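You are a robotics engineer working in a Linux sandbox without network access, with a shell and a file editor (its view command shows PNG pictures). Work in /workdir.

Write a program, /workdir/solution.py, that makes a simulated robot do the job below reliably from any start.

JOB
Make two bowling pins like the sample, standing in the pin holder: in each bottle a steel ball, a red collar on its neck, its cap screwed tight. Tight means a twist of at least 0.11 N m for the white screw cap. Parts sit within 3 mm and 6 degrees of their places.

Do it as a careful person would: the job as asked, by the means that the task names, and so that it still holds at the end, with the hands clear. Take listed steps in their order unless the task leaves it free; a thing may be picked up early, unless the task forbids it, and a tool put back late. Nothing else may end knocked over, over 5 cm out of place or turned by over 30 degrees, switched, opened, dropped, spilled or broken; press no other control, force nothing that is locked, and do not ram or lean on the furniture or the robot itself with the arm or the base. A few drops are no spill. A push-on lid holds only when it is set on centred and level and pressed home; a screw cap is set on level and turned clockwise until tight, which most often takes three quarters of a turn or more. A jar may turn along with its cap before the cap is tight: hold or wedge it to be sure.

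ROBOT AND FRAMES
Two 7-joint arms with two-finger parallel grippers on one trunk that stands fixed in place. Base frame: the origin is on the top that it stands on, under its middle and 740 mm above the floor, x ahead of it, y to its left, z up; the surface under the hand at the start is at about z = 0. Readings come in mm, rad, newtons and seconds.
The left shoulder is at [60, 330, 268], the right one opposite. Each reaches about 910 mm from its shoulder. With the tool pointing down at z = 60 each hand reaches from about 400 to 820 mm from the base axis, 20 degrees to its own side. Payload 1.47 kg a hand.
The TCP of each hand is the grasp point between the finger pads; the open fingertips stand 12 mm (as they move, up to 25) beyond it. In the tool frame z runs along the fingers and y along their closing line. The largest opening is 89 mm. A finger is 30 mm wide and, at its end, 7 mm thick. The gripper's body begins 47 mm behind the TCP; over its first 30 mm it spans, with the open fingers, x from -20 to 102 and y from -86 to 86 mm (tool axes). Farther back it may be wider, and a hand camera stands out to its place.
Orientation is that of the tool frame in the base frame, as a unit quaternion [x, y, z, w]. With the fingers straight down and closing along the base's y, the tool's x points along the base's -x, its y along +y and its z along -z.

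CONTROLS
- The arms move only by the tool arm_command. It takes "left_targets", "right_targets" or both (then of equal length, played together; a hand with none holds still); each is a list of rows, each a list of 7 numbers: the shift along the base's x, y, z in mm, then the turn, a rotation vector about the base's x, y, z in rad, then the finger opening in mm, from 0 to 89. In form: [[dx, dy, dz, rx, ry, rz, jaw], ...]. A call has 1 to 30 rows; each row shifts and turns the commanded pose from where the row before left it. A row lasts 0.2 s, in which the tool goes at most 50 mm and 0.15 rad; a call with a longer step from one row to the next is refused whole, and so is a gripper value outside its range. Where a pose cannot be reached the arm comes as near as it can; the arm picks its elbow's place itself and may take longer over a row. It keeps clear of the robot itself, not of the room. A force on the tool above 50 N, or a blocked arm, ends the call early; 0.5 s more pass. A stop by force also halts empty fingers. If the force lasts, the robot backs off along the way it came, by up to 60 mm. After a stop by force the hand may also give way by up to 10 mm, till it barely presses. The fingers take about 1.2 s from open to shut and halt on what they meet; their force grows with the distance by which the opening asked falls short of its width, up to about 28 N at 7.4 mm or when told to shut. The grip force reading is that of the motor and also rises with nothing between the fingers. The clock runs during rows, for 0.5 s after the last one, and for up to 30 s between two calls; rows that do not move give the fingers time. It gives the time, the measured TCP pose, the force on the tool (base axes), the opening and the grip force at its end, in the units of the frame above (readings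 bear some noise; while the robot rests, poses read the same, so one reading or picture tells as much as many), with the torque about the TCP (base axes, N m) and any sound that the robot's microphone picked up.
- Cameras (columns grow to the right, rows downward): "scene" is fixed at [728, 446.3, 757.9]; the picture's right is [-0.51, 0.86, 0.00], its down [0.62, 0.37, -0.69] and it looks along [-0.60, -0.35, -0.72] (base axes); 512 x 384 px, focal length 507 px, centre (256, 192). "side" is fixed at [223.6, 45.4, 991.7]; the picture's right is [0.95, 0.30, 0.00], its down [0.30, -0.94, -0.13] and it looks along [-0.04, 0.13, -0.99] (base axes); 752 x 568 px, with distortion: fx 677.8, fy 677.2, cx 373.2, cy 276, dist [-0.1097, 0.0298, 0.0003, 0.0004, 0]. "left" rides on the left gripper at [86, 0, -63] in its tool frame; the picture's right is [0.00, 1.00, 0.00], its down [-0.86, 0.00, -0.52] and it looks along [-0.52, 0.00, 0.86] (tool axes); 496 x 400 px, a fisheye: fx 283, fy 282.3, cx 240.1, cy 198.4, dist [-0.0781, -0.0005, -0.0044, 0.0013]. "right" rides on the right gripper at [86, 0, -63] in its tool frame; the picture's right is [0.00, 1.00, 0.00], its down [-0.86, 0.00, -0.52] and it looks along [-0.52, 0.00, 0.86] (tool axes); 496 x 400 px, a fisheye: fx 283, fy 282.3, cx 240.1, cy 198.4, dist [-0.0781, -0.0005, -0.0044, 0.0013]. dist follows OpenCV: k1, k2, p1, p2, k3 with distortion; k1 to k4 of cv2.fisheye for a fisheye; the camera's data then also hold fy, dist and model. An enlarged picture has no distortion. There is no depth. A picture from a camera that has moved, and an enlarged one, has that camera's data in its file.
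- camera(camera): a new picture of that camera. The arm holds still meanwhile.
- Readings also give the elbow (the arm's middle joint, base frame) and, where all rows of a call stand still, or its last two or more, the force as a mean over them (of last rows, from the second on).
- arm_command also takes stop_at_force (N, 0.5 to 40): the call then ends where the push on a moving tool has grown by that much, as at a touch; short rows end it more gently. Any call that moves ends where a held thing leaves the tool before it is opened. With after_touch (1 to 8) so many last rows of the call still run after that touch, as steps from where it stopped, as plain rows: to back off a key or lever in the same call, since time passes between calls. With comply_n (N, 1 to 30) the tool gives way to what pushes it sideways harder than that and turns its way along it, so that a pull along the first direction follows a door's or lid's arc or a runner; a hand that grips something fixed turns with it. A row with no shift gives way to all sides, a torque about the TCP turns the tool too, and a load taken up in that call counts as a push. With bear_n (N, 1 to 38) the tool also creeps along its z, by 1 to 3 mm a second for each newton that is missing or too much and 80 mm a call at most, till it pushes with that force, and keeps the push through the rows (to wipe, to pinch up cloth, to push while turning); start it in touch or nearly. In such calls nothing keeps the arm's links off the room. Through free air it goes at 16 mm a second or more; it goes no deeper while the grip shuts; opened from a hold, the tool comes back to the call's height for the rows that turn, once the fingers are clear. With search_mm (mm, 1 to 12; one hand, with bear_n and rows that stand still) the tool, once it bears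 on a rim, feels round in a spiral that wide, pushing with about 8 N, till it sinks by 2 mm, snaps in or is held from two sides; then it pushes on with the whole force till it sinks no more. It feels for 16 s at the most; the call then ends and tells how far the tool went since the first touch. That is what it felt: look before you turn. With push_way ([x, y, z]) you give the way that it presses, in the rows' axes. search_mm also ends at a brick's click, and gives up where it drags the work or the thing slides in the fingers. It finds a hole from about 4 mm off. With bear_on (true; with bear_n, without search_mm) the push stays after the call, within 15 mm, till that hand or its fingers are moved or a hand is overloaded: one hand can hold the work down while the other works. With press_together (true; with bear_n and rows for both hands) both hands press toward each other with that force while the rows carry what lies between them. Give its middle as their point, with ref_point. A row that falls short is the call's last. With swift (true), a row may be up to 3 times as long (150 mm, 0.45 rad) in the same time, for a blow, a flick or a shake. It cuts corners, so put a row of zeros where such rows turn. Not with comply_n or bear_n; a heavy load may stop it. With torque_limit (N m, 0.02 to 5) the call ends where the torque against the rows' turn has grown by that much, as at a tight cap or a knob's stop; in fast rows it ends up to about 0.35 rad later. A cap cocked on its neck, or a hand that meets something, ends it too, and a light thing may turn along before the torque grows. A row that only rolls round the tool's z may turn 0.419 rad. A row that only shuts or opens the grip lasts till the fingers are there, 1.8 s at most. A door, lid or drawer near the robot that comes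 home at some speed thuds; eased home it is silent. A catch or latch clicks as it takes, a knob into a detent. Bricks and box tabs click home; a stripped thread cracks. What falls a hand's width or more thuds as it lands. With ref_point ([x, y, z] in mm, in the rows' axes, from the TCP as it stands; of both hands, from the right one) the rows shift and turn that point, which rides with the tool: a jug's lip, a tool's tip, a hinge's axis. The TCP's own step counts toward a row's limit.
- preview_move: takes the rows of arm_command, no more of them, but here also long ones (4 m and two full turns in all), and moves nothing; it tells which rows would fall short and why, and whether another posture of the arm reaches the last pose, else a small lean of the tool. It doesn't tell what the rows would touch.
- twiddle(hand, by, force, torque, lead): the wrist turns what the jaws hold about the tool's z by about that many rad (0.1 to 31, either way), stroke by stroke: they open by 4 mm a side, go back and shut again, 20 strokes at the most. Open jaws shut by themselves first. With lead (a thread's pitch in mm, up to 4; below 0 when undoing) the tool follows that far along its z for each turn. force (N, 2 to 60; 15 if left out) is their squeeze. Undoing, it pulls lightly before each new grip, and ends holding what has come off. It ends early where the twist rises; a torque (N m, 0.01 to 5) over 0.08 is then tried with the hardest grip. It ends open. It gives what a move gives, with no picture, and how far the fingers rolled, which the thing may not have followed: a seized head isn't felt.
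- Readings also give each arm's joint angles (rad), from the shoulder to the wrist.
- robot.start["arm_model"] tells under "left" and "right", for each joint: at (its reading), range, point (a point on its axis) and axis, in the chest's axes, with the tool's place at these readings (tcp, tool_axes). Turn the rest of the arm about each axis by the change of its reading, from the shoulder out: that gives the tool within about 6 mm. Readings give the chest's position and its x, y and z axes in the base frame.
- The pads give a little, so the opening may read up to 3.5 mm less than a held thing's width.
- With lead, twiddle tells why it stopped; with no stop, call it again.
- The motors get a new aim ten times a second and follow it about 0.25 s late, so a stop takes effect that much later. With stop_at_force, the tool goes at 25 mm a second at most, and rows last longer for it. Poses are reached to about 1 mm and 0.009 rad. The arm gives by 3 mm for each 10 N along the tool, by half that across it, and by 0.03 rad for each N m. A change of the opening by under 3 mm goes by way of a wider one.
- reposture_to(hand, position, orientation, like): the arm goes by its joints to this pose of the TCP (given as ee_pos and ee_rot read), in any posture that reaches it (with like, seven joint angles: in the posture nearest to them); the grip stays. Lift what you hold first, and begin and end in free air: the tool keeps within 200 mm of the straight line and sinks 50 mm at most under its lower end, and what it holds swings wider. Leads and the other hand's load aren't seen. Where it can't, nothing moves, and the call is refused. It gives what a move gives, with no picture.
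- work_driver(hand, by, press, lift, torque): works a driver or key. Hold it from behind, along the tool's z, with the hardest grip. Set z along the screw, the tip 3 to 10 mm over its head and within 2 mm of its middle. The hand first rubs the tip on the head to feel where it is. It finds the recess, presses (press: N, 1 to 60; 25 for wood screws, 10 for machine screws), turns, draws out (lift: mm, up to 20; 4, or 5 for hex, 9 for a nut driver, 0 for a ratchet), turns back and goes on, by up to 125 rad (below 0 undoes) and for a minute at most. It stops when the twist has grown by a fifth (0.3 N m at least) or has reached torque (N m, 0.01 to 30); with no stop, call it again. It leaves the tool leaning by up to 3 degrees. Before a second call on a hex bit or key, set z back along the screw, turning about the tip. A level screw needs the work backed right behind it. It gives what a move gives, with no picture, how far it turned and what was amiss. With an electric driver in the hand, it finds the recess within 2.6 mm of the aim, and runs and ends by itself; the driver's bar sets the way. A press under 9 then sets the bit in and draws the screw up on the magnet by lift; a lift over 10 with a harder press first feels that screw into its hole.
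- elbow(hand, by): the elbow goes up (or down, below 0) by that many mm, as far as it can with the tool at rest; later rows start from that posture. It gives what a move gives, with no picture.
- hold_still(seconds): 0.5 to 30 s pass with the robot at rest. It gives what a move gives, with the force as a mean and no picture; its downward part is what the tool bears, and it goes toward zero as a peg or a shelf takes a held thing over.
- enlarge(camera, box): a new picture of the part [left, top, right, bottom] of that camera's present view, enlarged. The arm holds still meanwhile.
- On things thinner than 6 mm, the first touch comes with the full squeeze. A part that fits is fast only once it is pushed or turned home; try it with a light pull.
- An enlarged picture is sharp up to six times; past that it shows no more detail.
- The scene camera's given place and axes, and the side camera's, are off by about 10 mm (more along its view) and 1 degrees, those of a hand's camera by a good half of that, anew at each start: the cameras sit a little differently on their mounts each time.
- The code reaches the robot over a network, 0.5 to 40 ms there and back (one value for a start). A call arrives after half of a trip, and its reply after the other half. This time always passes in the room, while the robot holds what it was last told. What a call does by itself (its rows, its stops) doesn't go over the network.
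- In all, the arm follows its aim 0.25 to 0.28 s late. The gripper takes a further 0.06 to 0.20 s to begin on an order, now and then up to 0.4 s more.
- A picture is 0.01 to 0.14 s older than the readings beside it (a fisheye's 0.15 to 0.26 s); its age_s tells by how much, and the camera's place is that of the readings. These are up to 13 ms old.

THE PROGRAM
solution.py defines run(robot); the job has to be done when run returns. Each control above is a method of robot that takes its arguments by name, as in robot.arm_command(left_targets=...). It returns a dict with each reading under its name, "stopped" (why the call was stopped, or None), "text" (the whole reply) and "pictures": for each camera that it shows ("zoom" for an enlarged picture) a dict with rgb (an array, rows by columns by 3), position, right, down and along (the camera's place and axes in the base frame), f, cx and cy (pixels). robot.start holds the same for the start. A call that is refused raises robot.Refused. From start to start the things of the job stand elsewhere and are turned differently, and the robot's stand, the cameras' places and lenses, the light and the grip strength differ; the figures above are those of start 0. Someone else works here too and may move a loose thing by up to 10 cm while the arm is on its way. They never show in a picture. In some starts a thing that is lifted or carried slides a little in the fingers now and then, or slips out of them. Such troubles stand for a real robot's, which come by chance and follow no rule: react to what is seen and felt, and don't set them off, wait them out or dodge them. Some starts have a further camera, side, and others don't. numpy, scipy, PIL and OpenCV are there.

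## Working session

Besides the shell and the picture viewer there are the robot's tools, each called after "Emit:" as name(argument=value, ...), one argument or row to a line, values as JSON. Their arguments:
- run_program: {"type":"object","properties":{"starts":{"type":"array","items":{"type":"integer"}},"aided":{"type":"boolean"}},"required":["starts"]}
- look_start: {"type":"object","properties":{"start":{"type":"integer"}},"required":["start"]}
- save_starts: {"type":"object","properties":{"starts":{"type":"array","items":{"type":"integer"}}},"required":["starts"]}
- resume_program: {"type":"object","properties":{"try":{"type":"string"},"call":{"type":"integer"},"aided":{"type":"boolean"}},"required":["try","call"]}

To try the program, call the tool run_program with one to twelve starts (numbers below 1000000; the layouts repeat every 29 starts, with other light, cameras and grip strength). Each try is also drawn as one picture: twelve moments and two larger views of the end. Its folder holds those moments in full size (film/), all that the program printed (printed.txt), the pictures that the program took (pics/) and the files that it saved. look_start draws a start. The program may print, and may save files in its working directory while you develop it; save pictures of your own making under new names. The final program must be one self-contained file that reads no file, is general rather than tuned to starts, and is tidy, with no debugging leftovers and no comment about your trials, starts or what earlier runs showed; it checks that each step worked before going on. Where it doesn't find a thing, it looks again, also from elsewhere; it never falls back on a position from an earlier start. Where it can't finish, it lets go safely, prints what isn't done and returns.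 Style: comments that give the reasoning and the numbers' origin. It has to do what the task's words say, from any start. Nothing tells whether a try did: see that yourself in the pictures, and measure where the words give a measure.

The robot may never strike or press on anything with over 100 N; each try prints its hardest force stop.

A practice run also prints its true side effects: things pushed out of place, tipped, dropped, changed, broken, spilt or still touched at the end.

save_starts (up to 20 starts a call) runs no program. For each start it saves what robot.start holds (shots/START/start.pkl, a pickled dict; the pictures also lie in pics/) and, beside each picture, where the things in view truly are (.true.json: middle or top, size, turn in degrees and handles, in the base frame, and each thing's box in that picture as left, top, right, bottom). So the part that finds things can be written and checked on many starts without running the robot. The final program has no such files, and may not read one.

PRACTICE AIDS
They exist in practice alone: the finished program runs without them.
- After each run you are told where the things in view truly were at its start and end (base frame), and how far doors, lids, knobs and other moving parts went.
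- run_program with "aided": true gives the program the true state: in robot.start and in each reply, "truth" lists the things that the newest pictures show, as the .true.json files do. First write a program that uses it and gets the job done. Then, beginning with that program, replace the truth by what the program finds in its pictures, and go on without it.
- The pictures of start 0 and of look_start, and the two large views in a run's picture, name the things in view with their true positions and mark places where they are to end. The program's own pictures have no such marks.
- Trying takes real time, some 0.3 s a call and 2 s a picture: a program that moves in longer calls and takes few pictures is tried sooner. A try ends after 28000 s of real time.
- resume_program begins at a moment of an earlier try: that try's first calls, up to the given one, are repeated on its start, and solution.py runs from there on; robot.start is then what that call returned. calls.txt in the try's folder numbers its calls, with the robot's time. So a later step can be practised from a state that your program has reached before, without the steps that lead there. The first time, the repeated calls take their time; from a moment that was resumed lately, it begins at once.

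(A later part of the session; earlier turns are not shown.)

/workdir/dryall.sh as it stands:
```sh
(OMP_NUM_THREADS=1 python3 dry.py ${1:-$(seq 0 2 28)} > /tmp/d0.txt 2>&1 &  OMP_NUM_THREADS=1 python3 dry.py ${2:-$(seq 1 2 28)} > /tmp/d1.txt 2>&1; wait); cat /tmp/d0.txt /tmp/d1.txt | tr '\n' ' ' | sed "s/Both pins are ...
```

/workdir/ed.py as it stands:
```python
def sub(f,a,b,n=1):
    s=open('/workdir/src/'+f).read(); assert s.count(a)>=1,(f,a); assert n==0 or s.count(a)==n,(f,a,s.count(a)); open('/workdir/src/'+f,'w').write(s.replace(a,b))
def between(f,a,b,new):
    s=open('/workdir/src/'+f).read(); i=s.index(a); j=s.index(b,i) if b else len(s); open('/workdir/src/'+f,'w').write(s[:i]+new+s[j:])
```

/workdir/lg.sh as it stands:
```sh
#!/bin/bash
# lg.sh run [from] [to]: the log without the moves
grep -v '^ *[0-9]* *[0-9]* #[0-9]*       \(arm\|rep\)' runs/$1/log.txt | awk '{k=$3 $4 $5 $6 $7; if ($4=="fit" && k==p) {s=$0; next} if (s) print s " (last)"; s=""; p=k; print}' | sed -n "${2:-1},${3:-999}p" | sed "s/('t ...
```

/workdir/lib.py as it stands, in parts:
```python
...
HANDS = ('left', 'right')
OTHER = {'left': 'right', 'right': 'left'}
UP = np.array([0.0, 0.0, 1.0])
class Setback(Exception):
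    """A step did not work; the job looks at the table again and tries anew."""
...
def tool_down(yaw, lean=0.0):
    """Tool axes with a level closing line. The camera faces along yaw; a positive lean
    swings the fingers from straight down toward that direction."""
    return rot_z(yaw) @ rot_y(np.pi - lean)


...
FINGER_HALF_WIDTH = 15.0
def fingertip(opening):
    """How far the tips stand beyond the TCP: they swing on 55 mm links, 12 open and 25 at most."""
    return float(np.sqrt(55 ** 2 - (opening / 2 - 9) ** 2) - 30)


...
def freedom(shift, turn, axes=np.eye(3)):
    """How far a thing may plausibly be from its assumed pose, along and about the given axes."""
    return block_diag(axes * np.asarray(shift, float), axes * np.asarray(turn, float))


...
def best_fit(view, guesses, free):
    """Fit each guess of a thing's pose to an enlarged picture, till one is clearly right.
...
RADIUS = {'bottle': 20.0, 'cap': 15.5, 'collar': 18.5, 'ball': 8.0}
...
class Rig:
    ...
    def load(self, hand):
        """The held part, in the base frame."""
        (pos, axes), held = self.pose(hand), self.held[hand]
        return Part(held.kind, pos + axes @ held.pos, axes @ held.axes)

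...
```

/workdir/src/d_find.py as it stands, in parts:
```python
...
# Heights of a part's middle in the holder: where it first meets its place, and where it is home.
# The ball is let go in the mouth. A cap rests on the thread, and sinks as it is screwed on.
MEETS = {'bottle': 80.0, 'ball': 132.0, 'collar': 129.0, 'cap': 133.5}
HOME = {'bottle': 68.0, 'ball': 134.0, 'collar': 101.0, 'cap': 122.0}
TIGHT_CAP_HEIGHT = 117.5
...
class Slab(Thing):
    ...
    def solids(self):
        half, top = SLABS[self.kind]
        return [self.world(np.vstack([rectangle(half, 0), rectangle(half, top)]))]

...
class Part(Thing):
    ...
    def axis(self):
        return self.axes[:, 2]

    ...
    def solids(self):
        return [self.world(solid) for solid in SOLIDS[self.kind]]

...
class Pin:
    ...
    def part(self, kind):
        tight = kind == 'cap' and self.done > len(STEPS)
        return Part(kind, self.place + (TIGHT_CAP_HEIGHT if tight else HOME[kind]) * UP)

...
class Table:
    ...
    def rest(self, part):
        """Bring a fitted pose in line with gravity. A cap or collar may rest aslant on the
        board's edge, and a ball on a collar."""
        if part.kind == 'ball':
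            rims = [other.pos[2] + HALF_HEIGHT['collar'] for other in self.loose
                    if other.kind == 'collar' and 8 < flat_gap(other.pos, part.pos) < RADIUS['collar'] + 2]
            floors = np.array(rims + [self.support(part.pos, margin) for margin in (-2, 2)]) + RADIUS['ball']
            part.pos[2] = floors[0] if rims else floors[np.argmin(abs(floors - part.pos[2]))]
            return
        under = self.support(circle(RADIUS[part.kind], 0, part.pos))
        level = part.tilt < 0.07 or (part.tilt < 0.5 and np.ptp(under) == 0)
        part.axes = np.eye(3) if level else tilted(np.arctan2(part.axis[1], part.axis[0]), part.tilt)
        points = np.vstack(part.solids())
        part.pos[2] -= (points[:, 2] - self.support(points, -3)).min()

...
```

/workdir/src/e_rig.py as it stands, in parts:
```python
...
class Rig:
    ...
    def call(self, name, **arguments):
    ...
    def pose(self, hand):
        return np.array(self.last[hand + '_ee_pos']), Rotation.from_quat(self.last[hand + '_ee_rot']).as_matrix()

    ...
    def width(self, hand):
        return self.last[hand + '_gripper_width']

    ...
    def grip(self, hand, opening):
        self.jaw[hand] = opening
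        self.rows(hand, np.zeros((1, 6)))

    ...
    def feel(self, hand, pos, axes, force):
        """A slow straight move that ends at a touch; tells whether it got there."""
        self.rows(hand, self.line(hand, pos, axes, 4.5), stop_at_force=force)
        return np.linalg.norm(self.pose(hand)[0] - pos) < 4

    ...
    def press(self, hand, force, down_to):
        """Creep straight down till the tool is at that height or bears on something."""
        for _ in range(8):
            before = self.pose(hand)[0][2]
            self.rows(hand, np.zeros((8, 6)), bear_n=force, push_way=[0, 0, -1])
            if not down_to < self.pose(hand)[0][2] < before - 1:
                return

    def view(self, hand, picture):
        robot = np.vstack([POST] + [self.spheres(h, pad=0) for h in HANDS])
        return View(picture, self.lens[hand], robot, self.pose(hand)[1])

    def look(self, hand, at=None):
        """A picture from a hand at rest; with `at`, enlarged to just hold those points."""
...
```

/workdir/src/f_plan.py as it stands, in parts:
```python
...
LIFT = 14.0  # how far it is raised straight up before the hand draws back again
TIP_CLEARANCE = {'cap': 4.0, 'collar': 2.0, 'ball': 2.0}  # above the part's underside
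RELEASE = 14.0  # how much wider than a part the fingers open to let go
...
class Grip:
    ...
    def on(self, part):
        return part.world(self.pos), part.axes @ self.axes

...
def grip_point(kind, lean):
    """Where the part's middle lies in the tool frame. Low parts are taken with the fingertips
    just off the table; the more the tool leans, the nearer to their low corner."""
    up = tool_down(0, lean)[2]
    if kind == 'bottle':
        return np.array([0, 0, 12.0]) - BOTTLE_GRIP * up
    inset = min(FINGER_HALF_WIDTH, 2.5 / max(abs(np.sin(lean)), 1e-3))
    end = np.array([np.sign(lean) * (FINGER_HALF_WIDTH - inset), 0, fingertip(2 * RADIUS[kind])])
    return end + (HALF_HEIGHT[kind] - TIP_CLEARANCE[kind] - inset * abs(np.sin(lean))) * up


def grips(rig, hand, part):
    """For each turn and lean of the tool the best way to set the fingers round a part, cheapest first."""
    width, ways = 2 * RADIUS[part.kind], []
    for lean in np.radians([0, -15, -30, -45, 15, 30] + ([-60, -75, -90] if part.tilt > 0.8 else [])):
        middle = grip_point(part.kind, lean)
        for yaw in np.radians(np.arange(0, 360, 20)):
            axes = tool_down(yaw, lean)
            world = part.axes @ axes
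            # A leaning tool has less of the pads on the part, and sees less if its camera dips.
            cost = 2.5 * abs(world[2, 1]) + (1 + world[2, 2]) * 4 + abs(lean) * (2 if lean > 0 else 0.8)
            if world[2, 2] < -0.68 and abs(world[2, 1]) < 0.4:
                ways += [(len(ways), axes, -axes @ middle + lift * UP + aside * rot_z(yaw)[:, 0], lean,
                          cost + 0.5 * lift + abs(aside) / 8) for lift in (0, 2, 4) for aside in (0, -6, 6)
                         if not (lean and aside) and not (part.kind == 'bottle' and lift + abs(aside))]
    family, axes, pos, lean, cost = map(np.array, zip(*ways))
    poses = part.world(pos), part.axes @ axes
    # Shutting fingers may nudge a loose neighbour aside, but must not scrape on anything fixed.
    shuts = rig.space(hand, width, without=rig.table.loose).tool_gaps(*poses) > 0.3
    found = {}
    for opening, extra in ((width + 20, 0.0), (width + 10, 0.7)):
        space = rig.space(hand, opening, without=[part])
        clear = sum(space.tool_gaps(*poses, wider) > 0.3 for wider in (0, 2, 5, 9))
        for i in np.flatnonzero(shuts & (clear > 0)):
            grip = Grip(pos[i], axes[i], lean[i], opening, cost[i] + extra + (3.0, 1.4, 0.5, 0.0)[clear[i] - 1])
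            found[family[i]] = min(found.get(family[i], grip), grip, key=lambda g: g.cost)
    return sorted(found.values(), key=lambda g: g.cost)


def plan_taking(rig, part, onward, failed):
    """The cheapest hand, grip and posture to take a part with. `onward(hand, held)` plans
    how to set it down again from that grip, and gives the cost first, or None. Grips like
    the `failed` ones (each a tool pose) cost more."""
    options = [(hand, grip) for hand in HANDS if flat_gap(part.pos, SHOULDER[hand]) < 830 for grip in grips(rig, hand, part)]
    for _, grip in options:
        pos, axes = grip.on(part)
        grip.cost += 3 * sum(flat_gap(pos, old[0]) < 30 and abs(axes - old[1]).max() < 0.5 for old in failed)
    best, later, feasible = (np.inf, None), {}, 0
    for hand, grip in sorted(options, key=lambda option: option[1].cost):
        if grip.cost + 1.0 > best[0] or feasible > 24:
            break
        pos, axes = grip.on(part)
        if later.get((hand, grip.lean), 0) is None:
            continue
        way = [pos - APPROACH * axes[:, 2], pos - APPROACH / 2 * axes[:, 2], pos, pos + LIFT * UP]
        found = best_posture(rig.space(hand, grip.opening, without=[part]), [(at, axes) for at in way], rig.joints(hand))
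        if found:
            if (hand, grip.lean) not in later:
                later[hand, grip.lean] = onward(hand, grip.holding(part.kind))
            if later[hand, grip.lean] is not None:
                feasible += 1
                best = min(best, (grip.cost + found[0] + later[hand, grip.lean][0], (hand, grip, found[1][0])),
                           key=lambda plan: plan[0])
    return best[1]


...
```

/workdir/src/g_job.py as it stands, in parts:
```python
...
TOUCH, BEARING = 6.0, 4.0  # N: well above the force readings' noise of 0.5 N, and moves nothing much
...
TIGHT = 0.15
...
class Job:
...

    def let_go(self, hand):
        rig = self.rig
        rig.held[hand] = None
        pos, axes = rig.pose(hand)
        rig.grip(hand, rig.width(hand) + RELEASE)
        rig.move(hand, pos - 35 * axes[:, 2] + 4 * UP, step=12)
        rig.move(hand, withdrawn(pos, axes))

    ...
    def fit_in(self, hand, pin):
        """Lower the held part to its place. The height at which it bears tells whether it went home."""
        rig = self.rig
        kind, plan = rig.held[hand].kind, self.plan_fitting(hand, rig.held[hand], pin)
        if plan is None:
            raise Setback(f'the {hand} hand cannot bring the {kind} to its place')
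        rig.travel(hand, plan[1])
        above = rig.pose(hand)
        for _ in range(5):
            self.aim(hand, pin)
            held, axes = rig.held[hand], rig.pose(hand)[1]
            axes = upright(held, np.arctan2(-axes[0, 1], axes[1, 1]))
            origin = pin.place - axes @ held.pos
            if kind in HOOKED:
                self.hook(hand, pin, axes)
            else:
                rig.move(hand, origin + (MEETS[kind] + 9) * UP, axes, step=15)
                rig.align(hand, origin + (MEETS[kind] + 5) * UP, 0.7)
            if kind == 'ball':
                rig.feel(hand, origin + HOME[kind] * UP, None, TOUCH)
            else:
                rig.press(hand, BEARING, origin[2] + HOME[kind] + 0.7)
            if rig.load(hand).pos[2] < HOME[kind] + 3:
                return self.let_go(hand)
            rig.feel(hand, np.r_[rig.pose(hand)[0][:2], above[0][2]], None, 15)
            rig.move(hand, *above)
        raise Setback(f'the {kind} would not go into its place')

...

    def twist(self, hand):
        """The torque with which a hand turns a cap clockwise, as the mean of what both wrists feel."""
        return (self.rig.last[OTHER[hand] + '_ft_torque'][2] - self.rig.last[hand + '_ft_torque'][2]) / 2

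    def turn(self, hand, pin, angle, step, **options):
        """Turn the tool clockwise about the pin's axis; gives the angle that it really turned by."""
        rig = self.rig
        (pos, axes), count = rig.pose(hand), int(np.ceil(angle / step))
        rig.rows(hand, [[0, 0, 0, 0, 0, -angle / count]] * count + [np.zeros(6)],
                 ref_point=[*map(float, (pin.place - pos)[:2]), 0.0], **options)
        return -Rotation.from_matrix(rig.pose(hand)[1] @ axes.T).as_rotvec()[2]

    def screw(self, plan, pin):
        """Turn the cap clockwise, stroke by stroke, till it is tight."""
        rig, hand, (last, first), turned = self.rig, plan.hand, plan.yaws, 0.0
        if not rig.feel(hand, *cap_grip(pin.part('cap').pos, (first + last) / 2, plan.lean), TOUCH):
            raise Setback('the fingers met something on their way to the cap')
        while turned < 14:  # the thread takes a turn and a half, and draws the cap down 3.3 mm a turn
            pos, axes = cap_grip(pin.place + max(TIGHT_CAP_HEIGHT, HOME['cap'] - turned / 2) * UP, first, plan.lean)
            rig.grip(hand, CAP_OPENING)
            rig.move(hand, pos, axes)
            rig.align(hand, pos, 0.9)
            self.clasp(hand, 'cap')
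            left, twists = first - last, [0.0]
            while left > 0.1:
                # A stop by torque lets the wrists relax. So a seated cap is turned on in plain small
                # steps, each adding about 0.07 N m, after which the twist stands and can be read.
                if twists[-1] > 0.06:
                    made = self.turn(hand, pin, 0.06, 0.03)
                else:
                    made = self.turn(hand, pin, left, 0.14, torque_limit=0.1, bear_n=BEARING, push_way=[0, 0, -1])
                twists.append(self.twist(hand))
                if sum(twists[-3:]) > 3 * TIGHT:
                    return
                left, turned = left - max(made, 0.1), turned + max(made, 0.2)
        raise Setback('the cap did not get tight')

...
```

```bash
cd /workdir && cat > solution.py <<'E'
def run(robot):
    print({k:robot.start[k] for k in ('t','left_ee_pos','left_force','left_joint angles')})
E
python3 - <<'E'
import pickle
for run,a,b in (('031_start6',78,100),('031_start2',74,96)):
  Q=pickle.load(open(f'/workdir/runs/{run}/readings.pkl','rb'))
  last=None
  for q in Q:
    if a<=q['n']<=b:
        T=[(t['name'][-4:],t['centre'],t['tilt']) for t in q['truth'] or [] if t['name'].endswith(('bottle','ball','holder'))]
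        if T!=last or q['n']==89: print(q['n'],q['t'],q['left_ee_pos'],q['left_force'],T)
        last=T
E
ls runs/031_start6 runs/031_start6/film
```

```text
78 117.5 [132.3, -2.1, 179.4] [-1.1, 0.3, -0.2] [('ttle', [221.0, 66.0, 68.0], 0), ('ball', [296.0, 133.0, 14.0], 0), ('ttle', [221.0, 152.0, 68.0], 0), ('ball', [132.0, -2.0, 157.0], 1), ('lder', [220.0, 110.0, 15.0], 0)]
79 118.8 [220.7, 66.2, 185.9] [-0.7, 0.3, 0.7] [('ttle', [221.0, 66.0, 68.0], 0), ('ball', [296.0, 133.0, 14.0], 0), ('ttle', [221.0, 152.0, 68.0], 0), ('ball', [220.0, 66.0, 164.0], 1), ('lder', [220.0, 110.0, 15.0], 0)]
81 120.5 [222.4, 65.3, 165.6] [-0.5, -0.2, -0.8] [('ttle', [221.0, 66.0, 68.0], 0), ('ball', [296.0, 133.0, 14.0], 0), ('ttle', [221.0, 152.0, 68.0], 0), ('ball', [221.0, 65.0, 143.0], 0), ('lder', [220.0, 110.0, 15.0], 0)]
82 121.4 [221.2, 65.3, 162.3] [-0.1, -0.2, -0.3] [('ttle', [221.0, 66.0, 68.0], 0), ('ball', [296.0, 133.0, 14.0], 0), ('ttle', [221.0, 152.0, 68.0], 0), ('ball', [220.0, 65.0, 140.0], 0), ('lder', [220.0, 110.0, 15.0], 0)]
83 122.3 [221.0, 66.6, 160.5] [1.3, 0.5, -0.4] [('ttle', [221.0, 66.0, 68.0], 0), ('ball', [296.0, 133.0, 14.0], 0), ('ttle', [221.0, 152.0, 68.0], 0), ('ball', [220.0, 67.0, 138.0], 0), ('lder', [220.0, 110.0, 15.0], 0)]
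85 124.2 [221.5, 66.0, 156.2] [-0.5, -0.1, -1.0] [('ttle', [221.0, 66.0, 68.0], 0), ('ball', [296.0, 133.0, 14.0], 0), ('ttle', [221.0, 152.0, 68.0], 0), ('ball', [220.0, 66.0, 134.0], 0), ('lder', [220.0, 110.0, 15.0], 0)]
86 125.3 [221.5, 66.0, 156.2] [-0.2, 0.0, -0.3] [('ttle', [251.0, 53.0, 50.0], 68), ('ball', [296.0, 133.0, 14.0], 0), ('ttle', [221.0, 152.0, 68.0], 0), ('ball', [219.0, 68.0, 27.0], 34), ('lder', [220.0, 110.0, 15.0], 0)]
89 129.1 [276.3, 67.1, 172.9] [0.2, -0.6, -0.8] [('ttle', [251.0, 53.0, 50.0], 68), ('ball', [296.0, 133.0, 14.0], 0), ('ttle', [221.0, 152.0, 68.0], 0), ('ball', [219.0, 68.0, 27.0], 34), ('lder', [220.0, 110.0, 15.0], 0)]
91 136.4 [422.9, 636.9, 285.8] [0.4, 0.7, 0.0] [('ttle', [251.0, 53.0, 50.0], 68), ('ball', [296.0, 133.0, 14.0], 0), ('ttle', [221.0, 152.0, 68.0], 0), ('ball', [219.0, 68.0, 27.0], 34)]
93 139.7 [423.3, 636.7, 285.9] [-0.1, -0.2, -0.6] [('ttle', [251.0, 53.0, 50.0], 68), ('ball', [296.0, 133.0, 14.0], 0), ('ttle', [221.0, 152.0, 68.0], 0), ('ball', [219.0, 68.0, 27.0], 34), ('lder', [220.0, 110.0, 15.0], 0)]
74 123.9 [340.3, 349.8, 118.6] [1.1, -0.5, 1.1] [('ttle', [271.0, 117.0, 68.0], 0), ('ball', [340.0, 350.0, 99.0], 1), ('ttle', [270.0, 204.0, 68.0], 0), ('ball', [271.0, 504.0, 8.0], 129), ('lder', [270.0, 160.0, 15.0], 0)]
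75 125.9 [269.4, 118.3, 183.4] [0.2, 0.0, 0.5] [('ttle', [271.0, 117.0, 68.0], 0), ('ball', [269.0, 118.0, 164.0], 1), ('ttle', [270.0, 204.0, 68.0], 0), ('ball', [271.0, 504.0, 8.0], 129), ('lder', [270.0, 160.0, 15.0], 0)]
77 127.7 [271.4, 116.9, 160.8] [0.7, 0.4, -0.1] [('ttle', [271.0, 117.0, 68.0], 0), ('ball', [271.0, 117.0, 141.0], 1), ('ttle', [270.0, 204.0, 68.0], 0), ('ball', [271.0, 504.0, 8.0], 129), ('lder', [270.0, 160.0, 15.0], 0)]
78 128.6 [271.5, 116.8, 157.2] [-0.6, 0.1, 0.1] [('ttle', [271.0, 117.0, 68.0], 0), ('ball', [271.0, 117.0, 138.0], 1), ('ttle', [270.0, 204.0, 68.0], 0), ('ball', [271.0, 504.0, 8.0], 129), ('lder', [270.0, 160.0, 15.0], 0)]
79 129.5 [270.7, 117.8, 157.2] [-0.3, -0.9, 0.3] [('ttle', [271.0, 117.0, 68.0], 0), ('ball', [271.0, 118.0, 138.0], 1), ('ttle', [270.0, 204.0, 68.0], 0), ('ball', [271.0, 504.0, 8.0], 129), ('lder', [270.0, 160.0, 15.0], 0)]
80 130.4 [271.3, 116.8, 156.0] [-0.6, -0.1, -0.9] [('ttle', [271.0, 117.0, 68.0], 0), ('ball', [271.0, 117.0, 137.0], 1), ('ttle', [270.0, 204.0, 68.0], 0), ('ball', [271.0, 504.0, 8.0], 129), ('lder', [270.0, 160.0, 15.0], 0)]
81 131.3 [271.1, 117.5, 153.2] [-0.8, -0.1, -0.1] [('ttle', [271.0, 117.0, 68.0], 0), ('ball', [271.0, 117.0, 134.0], 1), ('ttle', [270.0, 204.0, 68.0], 0), ('ball', [271.0, 504.0, 8.0], 129), ('lder', [270.0, 160.0, 15.0], 0)]
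82 132.5 [271.2, 117.4, 153.2] [-1.2, 0.1, 1.1] [('ttle', [249.0, 126.0, 69.0], 29), ('ball', [259.0, 120.0, 28.0], 30), ('ttle', [270.0, 204.0, 68.0], 0), ('ball', [271.0, 504.0, 8.0], 129), ('lder', [270.0, 160.0, 15.0], 0)]
83 134.0 [271.0, 117.6, 192.5] [0.5, 0.0, -0.8] [('ttle', [248.0, 127.0, 69.0], 29), ('ball', [259.0, 120.0, 28.0], 31), ('ttle', [270.0, 204.0, 68.0], 0), ('ball', [271.0, 504.0, 8.0], 129), ('lder', [270.0, 160.0, 15.0], 0)]
87 143.4 [423.0, 636.8, 286.7] [0.2, -0.1, 1.1] [('ttle', [248.0, 127.0, 69.0], 29), ('ball', [259.0, 120.0, 28.0], 31), ('ttle', [270.0, 204.0, 68.0], 0), ('ball', [271.0, 504.0, 8.0], 129)]
89 146.8 [423.2, 636.7, 286.4] [0.3, 0.6, -0.1] [('ttle', [248.0, 127.0, 69.0], 29), ('ball', [259.0, 120.0, 28.0], 31), ('ttle', [270.0, 204.0, 68.0], 0), ('ball', [271.0, 504.0, 8.0], 129), ('lder', [270.0, 160.0, 15.0], 0)]
runs/031_start6:
calls.txt
film
film.png
fits.pkl
log.txt
pics
printed.txt
readings.pkl
solution.py
views

runs/031_start6/film:
00_0s.png
01_25s.png
02_69s.png
03_92s.png
04_136s.png
05_172s.png
06_251s.png
07_318s.png
08_437s.png
09_538s.png
10_703s.png
11_744s.png
```

Emit:
resume_program(
  try="031_start6",
  call=89,
  aided=true,
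)

```text
start 6: the program ran to its end; ended at 129 s after 0 calls; force stops 0; side effects: none; picture: runs/035_start6/film.png
truly, at the start (base frame, mm): empty white bottle middle [252.0, -44.0, 62.0], turned 141.0 degrees; steel ball middle [296.0, 133.0, 14.0], turned 142.0 degrees; red collar middle [374.0, 256.0, 8.0], turned -143.0 degrees; empty white bottle middle [335.0, 38.0, 62.0], turned 155.0 degrees; steel ball middle [114.0, 13.0, 8.0], turned -159.0 degrees; red collar middle [87.0, 60.0, 5.0], turned 4.0 degrees; white screw cap middle [409.0, 155.0, 10.0], turned -32.0 degrees; white screw cap middle [303.0, 364.0, 15.0], turned -130.0 degrees; red t-shirt middle [298.0, 530.0, 22.0]; pin work board middle [260.0, 110.0, 73.0], turned 90.0 degrees; pin holder middle [220.0, 110.0, 15.0], turned 90.0 degrees; green long-sleeved shirt middle [269.0, -301.0, 26.0]
truly, at the end (base frame, mm): empty white bottle middle [222.0, 66.0, 68.0], turned 151.0 degrees; steel ball middle [296.0, 133.0, 14.0], turned 142.0 degrees; red collar middle [374.0, 256.0, 8.0], turned -143.0 degrees; empty white bottle middle [221.0, 152.0, 68.0], turned 144.0 degrees; steel ball middle [222.0, 66.0, 24.0], turned -117.0 degrees; red collar middle [87.0, 60.0, 5.0], turned 4.0 degrees; white screw cap middle [409.0, 155.0, 10.0], turned -32.0 degrees; white screw cap middle [303.0, 364.0, 15.0], turned -130.0 degrees; pin work board middle [260.0, 110.0, 73.0], turned 90.0 degrees; pin holder middle [221.0, 110.0, 15.0], turned 90.0 degrees; green long-sleeved shirt middle [269.0, -301.0, 26.0]
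{'t': 128.5, 'left_ee_pos': [276.1, 66.3, 173.2], 'left_force': [-0.4, -0.3, -0.6], 'left_joint angles': [0.817, -0.127, -0.096, 2.332, 0.26, 1.255, -2.539]}
```

```bash
cd /workdir && cat > tr.py <<'E'
import pickle,sys,numpy as np
# tr.py RUN... : calls at which a thing that is not in a hand moved
for run in sys.argv[1:]:
  Q=pickle.load(open(f'/workdir/runs/{run}/readings.pkl','rb')); last={}; print('==',run)
  for q in Q:
    seen={}
    for t in q['truth'] or []:
        if t['name'].split()[-1] in('bottle','ball','cap','collar','holder'): seen.setdefault(t['name'].split()[-1],[]).append(t)
    for k,ts in seen.items():
        for t in ts:
            c=np.array(t['centre']); key=(k,t.get('id',0))
            old=last.setdefault(k,[])
            if old and min(np.linalg.norm(c-o) for o in old)>6:
                inhand=any(np.linalg.norm(c-q[h+'_ee_pos'])<45 and 10<q[h+'_gripper_width']<45 and q[h+'_gripper_force']>5 for h in('left','right'))
                if not inhand and q['n']>20:
                    h=q['args'].get('hand') or ('left' if 'left_targets' in q['args'] else 'right')
                    print(q['n'],q['name'][:3],h[0],q[h+'_ee_pos'],'w',q[h+'_gripper_width'],k,t['centre'],t['tilt'],'was',[o.tolist() for o in old])
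        if len(ts)==(1 if k=='holder' else 2): last[k]=[np.array(t['centre']) for t in ts]
        else: last[k]=(last[k]+[np.array(t['centre']) for t in ts if not last[k] or min(np.linalg.norm(np.array(t['centre'])-o) for o in last[k])>3])[-4:]
E
python3 tr.py 031_start{11,1,4} 030_start3 | grep -v "24.0\] " | cut -c1-200
```

```text
== 031_start11
97 arm l [159.1, 376.8, 35.2] w 0.2 ball [97.0, 319.0, 8.0] 177 was [[152.0, 372.0, 8.0], [221.0, 217.0, 24.0]]
98 arm l [159.1, 376.8, 35.1] w 13.8 ball [62.0, 286.0, 8.0] 163 was [[97.0, 319.0, 8.0], [221.0, 217.0, 24.0]]
== 031_start1
151 arm r [359.7, 171.2, 81.7] w 57.1 collar [340.0, 116.0, 11.0] 0 was [[271.0, 118.0, 101.0], [359.0, 171.0, 11.0]]
152 arm r [358.4, 171.2, 34.4] w 57.1 collar [337.0, 109.0, 11.0] 0 was [[271.0, 118.0, 101.0], [340.0, 116.0, 11.0]]
== 031_start4
== 030_start3
111 arm r [264.8, 309.6, 81.8] w 57.4 collar [200.0, 307.0, 11.0] 0 was [[265.0, 310.0, 11.0], [363.0, 328.0, 10.0]]
```

```bash
cd /workdir && grep "#\(9[0-9]\) " runs/031_start11/log.txt | sed 's/  */ /g' | cut -c1-200; python3 - <<'E'
import pickle
for run,a,b in (('031_start11',92,99),('031_start4',95,112)):
  Q=pickle.load(open(f'/workdir/runs/{run}/readings.pkl','rb'))
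  for q in Q:
    if a<=q['n']<=b: print(q['n'],q['t'],q['name'][:3],q['left_ee_pos' if '11' in run else 'right_ee_pos'],[t['centre'] for t in q['truth'] or [] if t['name'].endswith('ball')])
E
W=150 ./lg.sh 031_start4 | grep -B3 "SETBACK in take"; python3 vz.py 3 031_start11:18,23,24
```

```text
 251 156 #90 rep l 0 [205.1, 416.6, 94.6] F [0.2, 0.4, -0.5] Tz 0.02 -0.01 w 35.6 q7 -2.546 
 254 156 #91 fit measure<take v18 ball 0.82/28 [151.7 371.1 8. ] moved [ 0.1 -0.7 0. ] tilt 0.0 ('true', [152.0, 372.0, 8.0], 0)
 256 157 #93 arm l 3 [185.6, 400.5, 69.2] F [-0.1, -0.2, -0.4] Tz 0.02 -0.02 w 35.6 q7 -2.525 
 259 160 #94 arm l 12 {'stop_at_force': 6.0} [160.4, 378.0, 35.4] F [-0.8, 0.3, -0.6] Tz 0.01 -0.04 w 35.6 q7 -2.51 
 261 161 #95 arm l 2 [160.2, 377.9, 34.4] F [0.2, 0.6, 0.4] Tz 0.01 0.0 w 35.6 q7 -2.51 
 262 162 #96 arm l 2 [159.2, 377.1, 34.4] F [0.2, -0.9, -0.2] Tz -0.02 -0.01 w 35.6 q7 -2.51 
 264 163 #97 arm l 1 [159.1, 376.8, 35.2] F [0.36, 0.17, 1.0] Tz 0.01 0.0 w 0.2 q7 -2.51 stopped in row 1 (left hand): the held thing left the tool; the commanded pose is now the measured one ['stoppe
 264 163 #97 SETBACK in take the left hand did not get hold of the ball
 264 163 #97 SETBACK in advance the left hand did not get hold of the ball
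 264 163 #97 back_off
 266 164 #98 arm l 1 [159.1, 376.8, 35.1] F [-0.22, 0.11, 0.15] Tz -0.01 -0.03 w 13.8 q7 -2.51 
 270 168 #99 arm l 15 {'stop_at_force': 15} [191.5, 403.4, 77.5] F [-0.5, -0.9, -0.8] Tz 0.01 0.0 w 13.8 q7 -2.527 
93 157.1 arm [185.6, 400.5, 69.2] [[152.0, 372.0, 8.0], [221.0, 217.0, 24.0]]
94 160.0 arm [160.4, 378.0, 35.4] [[152.0, 372.0, 8.0], [221.0, 217.0, 24.0]]
95 161.0 arm [160.2, 377.9, 34.4] [[152.0, 372.0, 8.0], [221.0, 217.0, 24.0]]
96 161.9 arm [159.2, 377.1, 34.4] [[152.0, 372.0, 8.0], [221.0, 217.0, 24.0]]
97 163.4 arm [159.1, 376.8, 35.2] [[97.0, 319.0, 8.0], [221.0, 217.0, 24.0]]
98 164.5 arm [159.1, 376.8, 35.1] [[62.0, 286.0, 8.0], [221.0, 217.0, 24.0]]
99 168.0 arm [191.5, 403.4, 77.5] [[62.0, 285.0, 8.0], [221.0, 217.0, 24.0]]
95 143.9 rep [196.9, 241.5, 39.7] [[200.0, 244.0, 8.0], [271.0, 118.0, 24.0]]
96 145.3 arm [196.9, 241.3, 39.7] [[202.0, 241.0, 8.0], [271.0, 118.0, 24.0]]
97 148.8 arm [184.7, 229.6, 91.3] [[202.0, 241.0, 8.0], [271.0, 118.0, 24.0]]
98 149.8 rep [184.7, 229.7, 162.1] [[202.0, 241.0, 8.0], [271.0, 118.0, 24.0]]
99 153.0 rep [417.3, -384.0, 330.6] [[202.0, 241.0, 8.0], [271.0, 118.0, 24.0]]
100 153.8 rep [417.4, -383.9, 330.6] [[202.0, 241.0, 8.0], [271.0, 118.0, 24.0]]
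101 156.7 rep [331.1, 119.3, 279.6] [[202.0, 241.0, 8.0], [271.0, 118.0, 24.0]]
103 160.4 rep [249.8, 150.3, 290.0] [[202.0, 241.0, 8.0], [271.0, 118.0, 24.0]]
105 163.2 rep [229.9, -20.7, 290.3] [[202.0, 241.0, 8.0], [271.0, 118.0, 24.0]]
107 169.8 rep [290.5, 40.0, 300.1] [[202.0, 241.0, 8.0], [271.0, 118.0, 24.0]]
109 172.6 rep [417.7, -383.1, 330.5] [[202.0, 241.0, 8.0], [271.0, 118.0, 24.0]]
110 175.3 rep [417.6, -383.2, 330.4] [[202.0, 241.0, 8.0], [271.0, 118.0, 24.0]]
112 177.6 rep [417.5, -383.3, 330.5] [[202.0, 241.0, 8.0], [271.0, 118.0, 24.0]]
 213 124 #83 advance pin1:1
 215 124 #83 take right lean -15 open 36 cost 2.8 ('ball', [201.0, 241.0, 8.0])
 232 136 #88 fit measure<take v18 ball 0.38/29 [198.8 239.5 8. ] moved [-2.1 -1.5 0. ] tilt 0.0 ([201.0, 239.0, 8.0], 0)
 241 143 #94 SETBACK in take the right hand did not get hold of the ball
[(400, 496, 3), (400, 496, 3), (400, 496, 3)]
```

View /workdir/v/m.png

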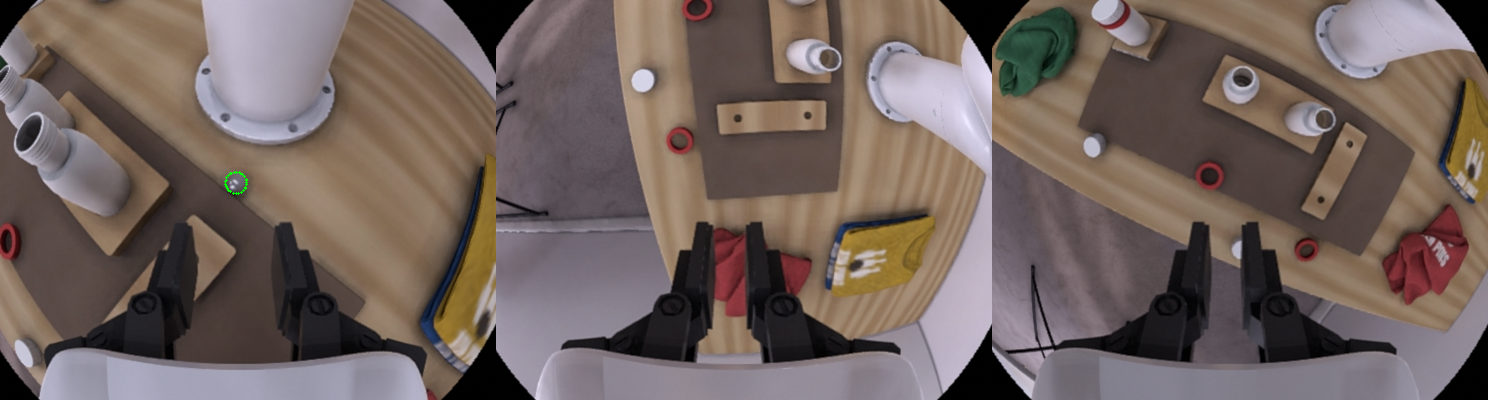

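```bash
cd /workdir && grep -n "def fingertip" -A22 src/b_arm.py | head -60; cat > t24.py <<'E'
import pickle,sys,glob,numpy as np,re
from scipy.spatial.transform import Rotation as R
import lib
kind=sys.argv[1]
for d in sorted(sum((glob.glob(f'runs/{r}_start*') for r in sys.argv[2:]),[])):
  try: Q=pickle.load(open(f'{d}/readings.pkl','rb'))
  except Exception: continue
  for p,q,n in zip(Q,Q[1:],Q[2:]):
    for h in('left','right'):
        rows=q['args'].get(h+'_targets')
        if rows and len(rows)==1 and rows[0][6]==0 and p[h+'_gripper_width']>20 and p[h+'_ee_pos'][2]<70:
            pos=np.array(p[h+'_ee_pos']);ax=R.from_quat(p[h+'_ee_rot']).as_matrix()
            T=[t for t in p['truth'] or [] if t['name'].endswith(kind) and np.linalg.norm(t['centre']-pos)<36]
            if T:
                c=(T[0]['centre']-pos)@ax
                print(d[5:],q['n'],'lean %3.0f'%np.degrees(np.arcsin(ax[2,0])),'at',T[0]['centre'],'x %5.1f y %5.1f  from tip %4.1f'%(c[0],c[1],lib.fingertip(2*lib.RADIUS[kind])-c[2]),'w',q[h+'_gripper_width'],n[h+'_gripper_width'])
E
python3 t24.py ball 029 030 031
```

```text
120:def fingertip(opening):
121-    """How far the tips stand beyond the TCP: they swing on 55 mm links, 12 open and 25 at most."""
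122-    return float(np.sqrt(55 ** 2 - (opening / 2 - 9) ** 2) - 30)
123-
124-
125-def gripper_spheres(opening):
126-    tip, half = fingertip(opening), opening / 2
127-    knuckle = np.interp(opening, [0, 16, 37, 55, 89], [55, 61, 69, 76, 87]) - 9
128-    knuckle_z = np.interp(opening, [0, 16, 37, 55, 89], [-41, -43, -48, -55, -70])
129-    finger = np.array(
130-        [(x, half + 3.5, tip - d, 3.5) for x in (-11.5, -4, 4, 11.5) for d in (3.5, 9.5)]
131-        + [(x, half + 6.5, tip - d, 6.5) for x in (-9, 0, 9) for d in (18, 27, 36)]
132-        + [(0, half + 9, tip - 46, 11), (0, half + 17, tip - 60, 11), (0, knuckle, knuckle_z, 10),
133-           (0, (knuckle + 40) / 2, (knuckle_z - 95) / 2, 13)])
134-    return np.vstack([finger, finger * [1, -1, 1, 1], GRIPPER_BODY])
135-
136-
137-def arm_spheres(hand, q):
138-    """Centres (postures x spheres x 3) and radii of the links' spheres."""
139-    axes, origins = link_frames(hand, np.atleast_2d(q))
140-    mirror = [1, 1 if hand == 'left' else -1, 1]
141-    centres = [(link[:, :3] * mirror) @ axes[j].transpose(0, 2, 1) + origins[j][:, None]
142-               for j, link in enumerate(LINKS)]
030_start0 70 lean  -0 at [317.0, 404.0, 14.0] x   0.2 y  -0.1  from tip  5.6 w 16.3 16.3
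030_start0 90 lean  15 at [282.0, 435.0, 8.0] x  -4.7 y   0.1  from tip  2.4 w 16.0 16.0
030_start12 78 lean -30 at [225.0, 475.0, 14.0] x  10.8 y  -0.9  from tip  3.9 w 16.0 16.0
030_start12 121 lean -15 at [258.0, 584.0, 8.0] x   5.3 y  -0.5  from tip  1.9 w 15.9 15.9
030_start3 70 lean  -0 at [319.0, 102.0, 14.0] x   2.5 y   0.6  from tip  5.4 w 16.0 16.0
030_start3 91 lean   0 at [275.0, 322.0, 24.0] x  -1.7 y  -0.2  from tip  4.3 w 15.9 15.9
030_start8 82 lean   0 at [147.0, 167.0, 8.0] x  -1.2 y  -1.2  from tip  6.0 w 15.8 15.8
030_start8 108 lean  15 at [296.0, 378.0, 14.0] x  -3.8 y  -0.3  from tip  2.4 w 16.2 16.2
031_start1 85 lean   0 at [171.0, -7.0, 8.0] x   1.0 y  -0.3  from tip  5.1 w 15.9 15.9
031_start1 108 lean  -0 at [390.0, 22.0, 14.0] x   0.9 y   0.0  from tip  4.8 w 15.8 15.8
031_start11 73 lean -15 at [112.0, 215.0, 8.0] x   5.1 y  -1.7  from tip  3.3 w 15.9 15.9
031_start11 97 lean  45 at [152.0, 372.0, 8.0] x -12.4 y   0.6  from tip  0.1 w 0.2 13.8
031_start2 72 lean  -0 at [340.0, 349.0, 14.0] x   0.1 y  -0.7  from tip  5.4 w 16.1 16.1
031_start2 178 lean   0 at [271.0, 504.0, 8.0] x   1.1 y  -0.5  from tip  6.0 w 15.8 15.8
031_start20 76 lean  -0 at [148.0, -6.0, 8.0] x   6.3 y  -1.5  from tip  5.0 w 16.1 16.1
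031_start20 100 lean   0 at [84.0, 135.0, 8.0] x   4.7 y  -0.3  from tip  5.8 w 16.4 16.4
031_start4 69 lean  -0 at [181.0, 121.0, 8.0] x   0.8 y   0.6  from tip  5.1 w 16.0 16.0
031_start4 94 lean  15 at [201.0, 239.0, 8.0] x  -3.9 y   2.0  from tip -1.4 w 0.0 0.0
031_start4 126 lean  -0 at [202.0, 241.0, 8.0] x   7.2 y   0.2  from tip  0.4 w 15.6 15.6
031_start5 72 lean  15 at [426.0, 150.0, 8.0] x  -4.2 y   0.3  from tip  2.0 w 16.1 16.1
031_start5 94 lean  15 at [238.0, 388.0, 14.0] x  -3.2 y   0.9  from tip  3.1 w 15.9 15.9
031_start6 75 lean  15 at [114.0, 13.0, 8.0] x  -5.0 y  -0.6  from tip  3.3 w 15.8 15.8
031_start6 187 lean  -0 at [296.0, 133.0, 14.0] x   0.2 y  -2.0  from tip  6.0 w 15.9 15.9
031_start7 72 lean   0 at [184.0, 210.0, 8.0] x  -0.7 y  -1.6  from tip  5.0 w 16.1 16.1
031_start7 95 lean  30 at [192.0, 359.0, 8.0] x  -8.6 y   0.0  from tip  3.0 w 16.1 16.1
```

```bash
cd /workdir && cat > /tmp/e.py <<'E'
from ed import *
g='g_job.py'; f='f_plan.py'; r='e_rig.py'
sub(f,"TIP_CLEARANCE = {'cap': 4.0, 'collar': 2.0, 'ball': 2.0}","TIP_CLEARANCE = {'cap': 4.0, 'collar': 2.0, 'ball': 1.0}")
sub(f,'''    just off the table; the more the tool leans, the nearer to their low corner."""''',
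'''    just off the table; the more the tool leans, the nearer to their low corner. A ball shoots
    out unless its middle is well on the pads: it is kept about 5 mm from both edges."""''')
sub(f,"min(FINGER_HALF_WIDTH, 2.5 / max(abs(np.sin(lean)), 1e-3))","min(FINGER_HALF_WIDTH, (1.1 if kind == 'ball' else 2.5) / max(abs(np.sin(lean)), 1e-3))")
sub(f,"""    width, ways = 2 * RADIUS[part.kind], []
""","""    width, ways = 2 * RADIUS[part.kind], []
    lifts = {'bottle': [0], 'ball': [0, 1.5]}.get(part.kind, [0, 2, 4])
    asides = {'bottle': [0], 'ball': [0, -5, 5, -9, 9]}.get(part.kind, [0, -6, 6])
""")
sub(f,"np.radians(np.arange(0, 360, 20)):\n            axes = tool_down(yaw, lean)\n            world","np.radians(np.arange(0, 360, 18)):\n            axes = tool_down(yaw, lean)\n            world")
sub(f,""" for lift in (0, 2, 4) for aside in (0, -6, 6)
                         if not (lean and aside) and not (part.kind == 'bottle' and lift + abs(aside))]""",""" for lift in lifts for aside in ([0] if lean else asides)]""")
sub(g,"""        pos, axes = grip.on(part)
        self.failed.append""","""        if part.kind == 'ball':
            guess = Part('ball', part.pos)
            part.pos = (best_fit(rig.look(hand, part.solids()[0]), [guess], freedom([3, 3, 0], [0, 0, 0])) or part).pos
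        pos, axes = grip.on(part)
        self.failed.append""")
sub(g,"""    def let_go(self, hand):
        rig = self.rig
        rig.held[hand] = None
        pos, axes = rig.pose(hand)
        rig.grip(hand, rig.width(hand) + RELEASE)
""","""    def let_go(self, hand, bearing=False):
        \"\"\"Open and draw back. A falling ball can kick the light bottle out of its hole, so there
        the fingers open only just enough, and keep bearing on the bottle's rim.\"\"\"
        rig = self.rig
        rig.held[hand] = None
        if bearing:
            rig.open_bearing(hand, rig.width(hand) + 3.6, BEARING)
        else:
            rig.grip(hand, rig.width(hand) + RELEASE)
        pos, axes = rig.pose(hand)
""")
sub(g,"""            if kind == 'ball':
                rig.feel(hand, origin + HOME[kind] * UP, None, TOUCH)
            else:
                rig.press(hand, BEARING, origin[2] + HOME[kind] + 0.7)
            if rig.load(hand).pos[2] < HOME[kind] + 3:
                return self.let_go(hand)
""","""            rig.press(hand, BEARING, origin[2] + HOME[kind] + 0.7)
            if rig.load(hand).pos[2] < HOME[kind] + 3:
                return self.let_go(hand, kind == 'ball')
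""")
sub('d_find.py',"'ball': 134.0, 'collar': 101.0","'ball': 131.0, 'collar': 101.0")
sub('d_find.py',"# The ball is let go in the mouth.","# The ball is let go in the mouth, with the fingertips on its rim.\n#")
sub(r,"""    def view(self, hand, picture):""","""    def open_bearing(self, hand, opening, force):
        rows = [[0] * 6 + [float(jaw)] for jaw in [self.jaw[hand]] * 3 + [opening] * 6]
        self.jaw[hand] = opening
        self.call('arm_command', **{hand + '_targets': rows}, bear_n=force, push_way=[0, 0, -1])

    def view(self, hand, picture):""")
between(g,"    def twist(self, hand):","    def turn(self",'''    def twist(self, hand, pin):
        """The torque with which a hand turns a cap clockwise: the mean of what both wrists feel about the pin's axis."""
        felt = {h: self.rig.last[h + '_ft_torque'][2] + np.cross(self.rig.pose(h)[0] - pin.place, self.rig.last[h + '_force'])[2] / 1000
                for h in HANDS}
        return (felt[hand] - felt[OTHER[hand]]) / 2

''')
between(g,"            left, twists = first - last, [0.0]","        raise Setback('the cap did not get tight')","""            left, twists = first - last, []
            while left > 0.3:
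                made = self.turn(hand, pin, left - 0.2, 0.14, torque_limit=0.1, bear_n=BEARING, push_way=[0, 0, -1])
                # A stop by torque lets the wrists spring back. So the cap is then turned on in
                # small plain steps, after which the twist stands and can be read.
                seated = bool(rig.last['stopped'])
                while seated and made < left:
                    made += max(0.03, self.turn(hand, pin, 0.045, 0.03))
                    twists.append(self.twist(hand, pin))
                    if sum(twists[-3:]) > 3 * TIGHT:
                        return
                    seated = twists[-1] > 0.05
                left, turned = left - max(made, 0.2), turned + max(made, 0.2)
""")
E
PYTHONPATH=. python3 /tmp/e.py && grep -n "fingertips on its rim" -A2 src/d_find.py && python3 build.py dev && time bash dryall.sh 2>&1 | tail -8
```

```text
19:# The ball is let go in the mouth, with the fingertips on its rim.
20-# A cap rests on the thread, and sinks as it is screwed on.
21-MEETS = {'bottle': 80.0, 'ball': 132.0, 'collar': 129.0, 'cap': 133.5}
1759 lines
0: Traceback (most recent call last): File "/workdir/dry.py", line 60, in <module> b=Bot(rig.robot.start); print(s,end=: ); run(b); print( ,b.n,%.0fs%(time.time()-t0),flush=True) ~~~^^^ File "/workdir/lib.py", line 1752, in run persist(robot, job.work, ATTEMPTS) ~~~~~~~^^^^^^^^^^^^^^^^^^^^^^^^^^^ File "/workdir/lib.py", line 1745, in persist return action(attempt) File "/workdir/lib.py", line 1735, in work self.advance(pin) ~~~~~~~~~~~~^^^^^ File "/workdir/lib.py", line 1695, in advance self.fit_in(hand, pin) ~~~~~~~~~~~^^^^^^^^^^^ File "/workdir/lib.py", line 1569, in fit_in return self.let_go(hand, kind == ball) ~~~~~~~~~~~^^^^^^^^^^^^^^^^^^^^^^ File "/workdir/lib.py", line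 1446, in let_go rig.open_bearing(hand, rig.width(hand) + 3.6, BEARING) ~~~~~~~~~~~~~~~~^^^^^^^^^^^^^^^^^^^^^^^^^^^^^^^^^^^^^^ File "/workdir/lib.py", line 1128, in open_bearing self.call(arm_command, **{hand + _targets: rows}, bear_n=force, push_way=[0, 0, -1]) ~~~~~~~~~^^^^^^^^^^^^^^^^^^^^^^^^^^^^^^^^^^^^^^^^^^^^^^^^^^^^^^^^^^^^^^^^^^^^^^^^^^^^^^^ File "/workdir/lib.py", line 1002, in call reply = getattr(self.robot, name)(**arguments) File "/workdir/dry.py", line 20, in arm_command L=s.job.rig.load(h); onpin=any(flat_gap(L.pos,x.place)<5 for x in s.job.table.pins); rows[0,2]=(HOME[L.kind] if onpin else 6+HALF_HEIGHT[L.kind])-L.pos[2] File "/workdir/lib.py", line 1017, in load return Part(held.kind, pos + axes @ held.pos, axes @ held.axes) ^^^^^^^^^ AttributeError: NoneType object has no attribute kind 1: Traceback (most recent call last): File "/workdir/dry.py", line 60, in <module> b=Bot(rig.robot.start); print(s,end=: ); run(b); print( ,b.n,%.0fs%(time.time()-t0),flush=True) ~~~^^^ File "/workdir/lib.py", line 1752, in run persist(robot, job.work, ATTEMPTS) ~~~~~~~^^^^^^^^^^^^^^^^^^^^^^^^^^^ File "/workdir/lib.py", line 1745, in persist return action(attempt) File "/workdir/lib.py", line 1735, in work self.advance(pin) ~~~~~~~~~~~~^^^^^ File "/workdir/lib.py", line 1695, in advance self.fit_in(hand, pin) ~~~~~~~~~~~^^^^^^^^^^^ File "/workdir/lib.py", line 1569, in fit_in return self.let_go(hand, kind == ball) ~~~~~~~~~~~^^^^^^^^^^^^^^^^^^^^^^ File "/workdir/lib.py", line 1446, in let_go rig.open_bearing(hand, rig.width(hand) + 3.6, BEARING) ~~~~~~~~~~~~~~~~^^^^^^^^^^^^^^^^^^^^^^^^^^^^^^^^^^^^^^ File "/workdir/lib.py", line 1128, in open_bearing self.call(arm_command, **{hand + _targets: rows}, bear_n=force, push_way=[0, 0, -1]) ~~~~~~~~~^^^^^^^^^^^^^^^^^^^^^^^^^^^^^^^^^^^^^^^^^^^^
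real	0m7.424s
user	0m14.149s
sys	0m0.475s
```

```bash
cd /workdir && cat dry.py dryall.sh
```

```text
# kinematic dry run with ideal perception
from fake import *; import lib, copy
lib.time.sleep=lambda s:None
class Bot:
    class Refused(Exception): pass
    def __init__(s,start):
        s.start=start; s.q={h:np.array(start[h+'_joint angles']) for h in HANDS}; s.w={h:88. for h in HANDS}; s.size=0; s.turned=0; s.n={'rep':0,'arm':0,'pic':0}; s.job=None; s.minrow=np.full(3,99.)
    def reply(s,stopped=None):
        r={'stopped':stopped,'t':0,'text':''}
        for h in HANDS:
            p,A=tool_pose(h,s.q[h]); tq=max(0,s.turned-9.2)*0.55*(-1 if p[2]>100 else 1)
            r.update({h+'_ee_pos':p.tolist(),h+'_ee_rot':Rotation.from_matrix(A).as_quat().tolist(),h+'_joint angles':s.q[h].tolist(),h+'_gripper_width':s.w[h],h+'_force':[0,0,0],h+'_ft_torque':[0,0,tq]})
        return r
    def reposture_to(s,hand,position,orientation,like): s.q[hand]=np.array(like); s.n['rep']+=1; return s.reply()
    def arm_command(s,left_targets=None,right_targets=None,ref_point=None,bear_n=None,torque_limit=None,**k):
        h='left' if left_targets else 'right'; rows=np.array(left_targets or right_targets); p,A=tool_pose(h,s.q[h]); s.n['arm']+=1
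        assert len(rows)<=30 and np.linalg.norm(rows[:,:3],axis=1).max()<=50 and np.linalg.norm(rows[:,3:6],axis=1).max()<=0.15 and 0<=rows[0,6]<=89,rows
        ref=np.array(ref_point or [0,0,0.])
        if bear_n and not abs(rows[:,5]).any():
            L=s.job.rig.load(h); onpin=any(flat_gap(L.pos,x.place)<5 for x in s.job.table.pins); rows[0,2]=(HOME[L.kind] if onpin else 6+HALF_HEIGHT[L.kind])-L.pos[2]
        for r in rows:
            R=Rotation.from_rotvec(r[3:6]).as_matrix(); p=p+ref+r[:3]-R@ref; ref=R@ref; A=R@A
            q=nearest_posture(h,p,A,s.q[h])
            if q is None: print('   short',h,p); break
            s.q[h]=q
            if torque_limit and r[5]:
                s.turned-=r[5]
                if torque_limit and s.turned>(9.45 if bear_n else 9.8): break
        s.w[h]=rows[0,6] or s.size
        return s.reply()
    def preview_move(s,**k): return {'stopped':None,'text':''}
    def camera(s,camera): s.n['pic']+=1; return {'pictures':{camera:s.start['pictures'][camera]}}
    def enlarge(s,camera,box):
        s.n['pic']+=1
        if not(0<=box[0]<box[2]<=496 and 0<=box[1]<box[3]<=400): print('box',box)
        return {'pictures':{'zoom':s.start['pictures'][camera]}}
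lib.fit=lambda *a:(0.9,100)
_clasp=Job.clasp
def clasp(self,hand,kind): self.rig.robot.size=2*RADIUS[kind]-0.3; _clasp(self,hand,kind)
Job.clasp=clasp
Job.inspect=lambda self,hand,pin,kind: Part(kind,pin.place+(TIGHT_CAP_HEIGHT if self.rig.robot.turned>9 else HOME[kind])*UP)
_hb=Job.holds_ball
Job.holds_ball=lambda self,pin: (_hb(self,pin),True)[1]
_t=Job.tighten
def tighten(self,pin): self.rig.robot.turned=0; _t(self,pin); self.rig.robot.turned=0
Job.tighten=tighten
_aside=Job.set_aside
def aside(self,h): print('   aside',self.rig.held[h].kind); _aside(self,h)
Job.set_aside=aside
_init=Job.__init__
def init(self,robot): _init(self,robot); robot.job=self
Job.__init__=init
for s in map(int,sys.argv[1:]):
    t,rig=world(s); t0=time.time()
    def update(self,views):
        if not self.slabs: self.slabs,self.sample,self.loose,self.domes=t.slabs,t.sample,t.loose,t.domes
        for pin in self.pins: pin.place=self.hole(pin)
        self.known=True
    Table.update=update
    b=Bot(rig.robot.start); print(s,end=': '); run(b); print('    ',b.n,'%.0fs'%(time.time()-t0),flush=True)
(OMP_NUM_THREADS=1 python3 dry.py ${1:-$(seq 0 2 28)} > /tmp/d0.txt 2>&1 &  OMP_NUM_THREADS=1 python3 dry.py ${2:-$(seq 1 2 28)} > /tmp/d1.txt 2>&1; wait); cat /tmp/d0.txt /tmp/d1.txt | tr '\n' ' ' | sed "s/Both pins are made./ok/g; s/'//g; s/  */ /g; s/{rep: //g; s/, arm: /+/g; s/, pic: [0-9]*}//g" | cut -c1-2500
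```

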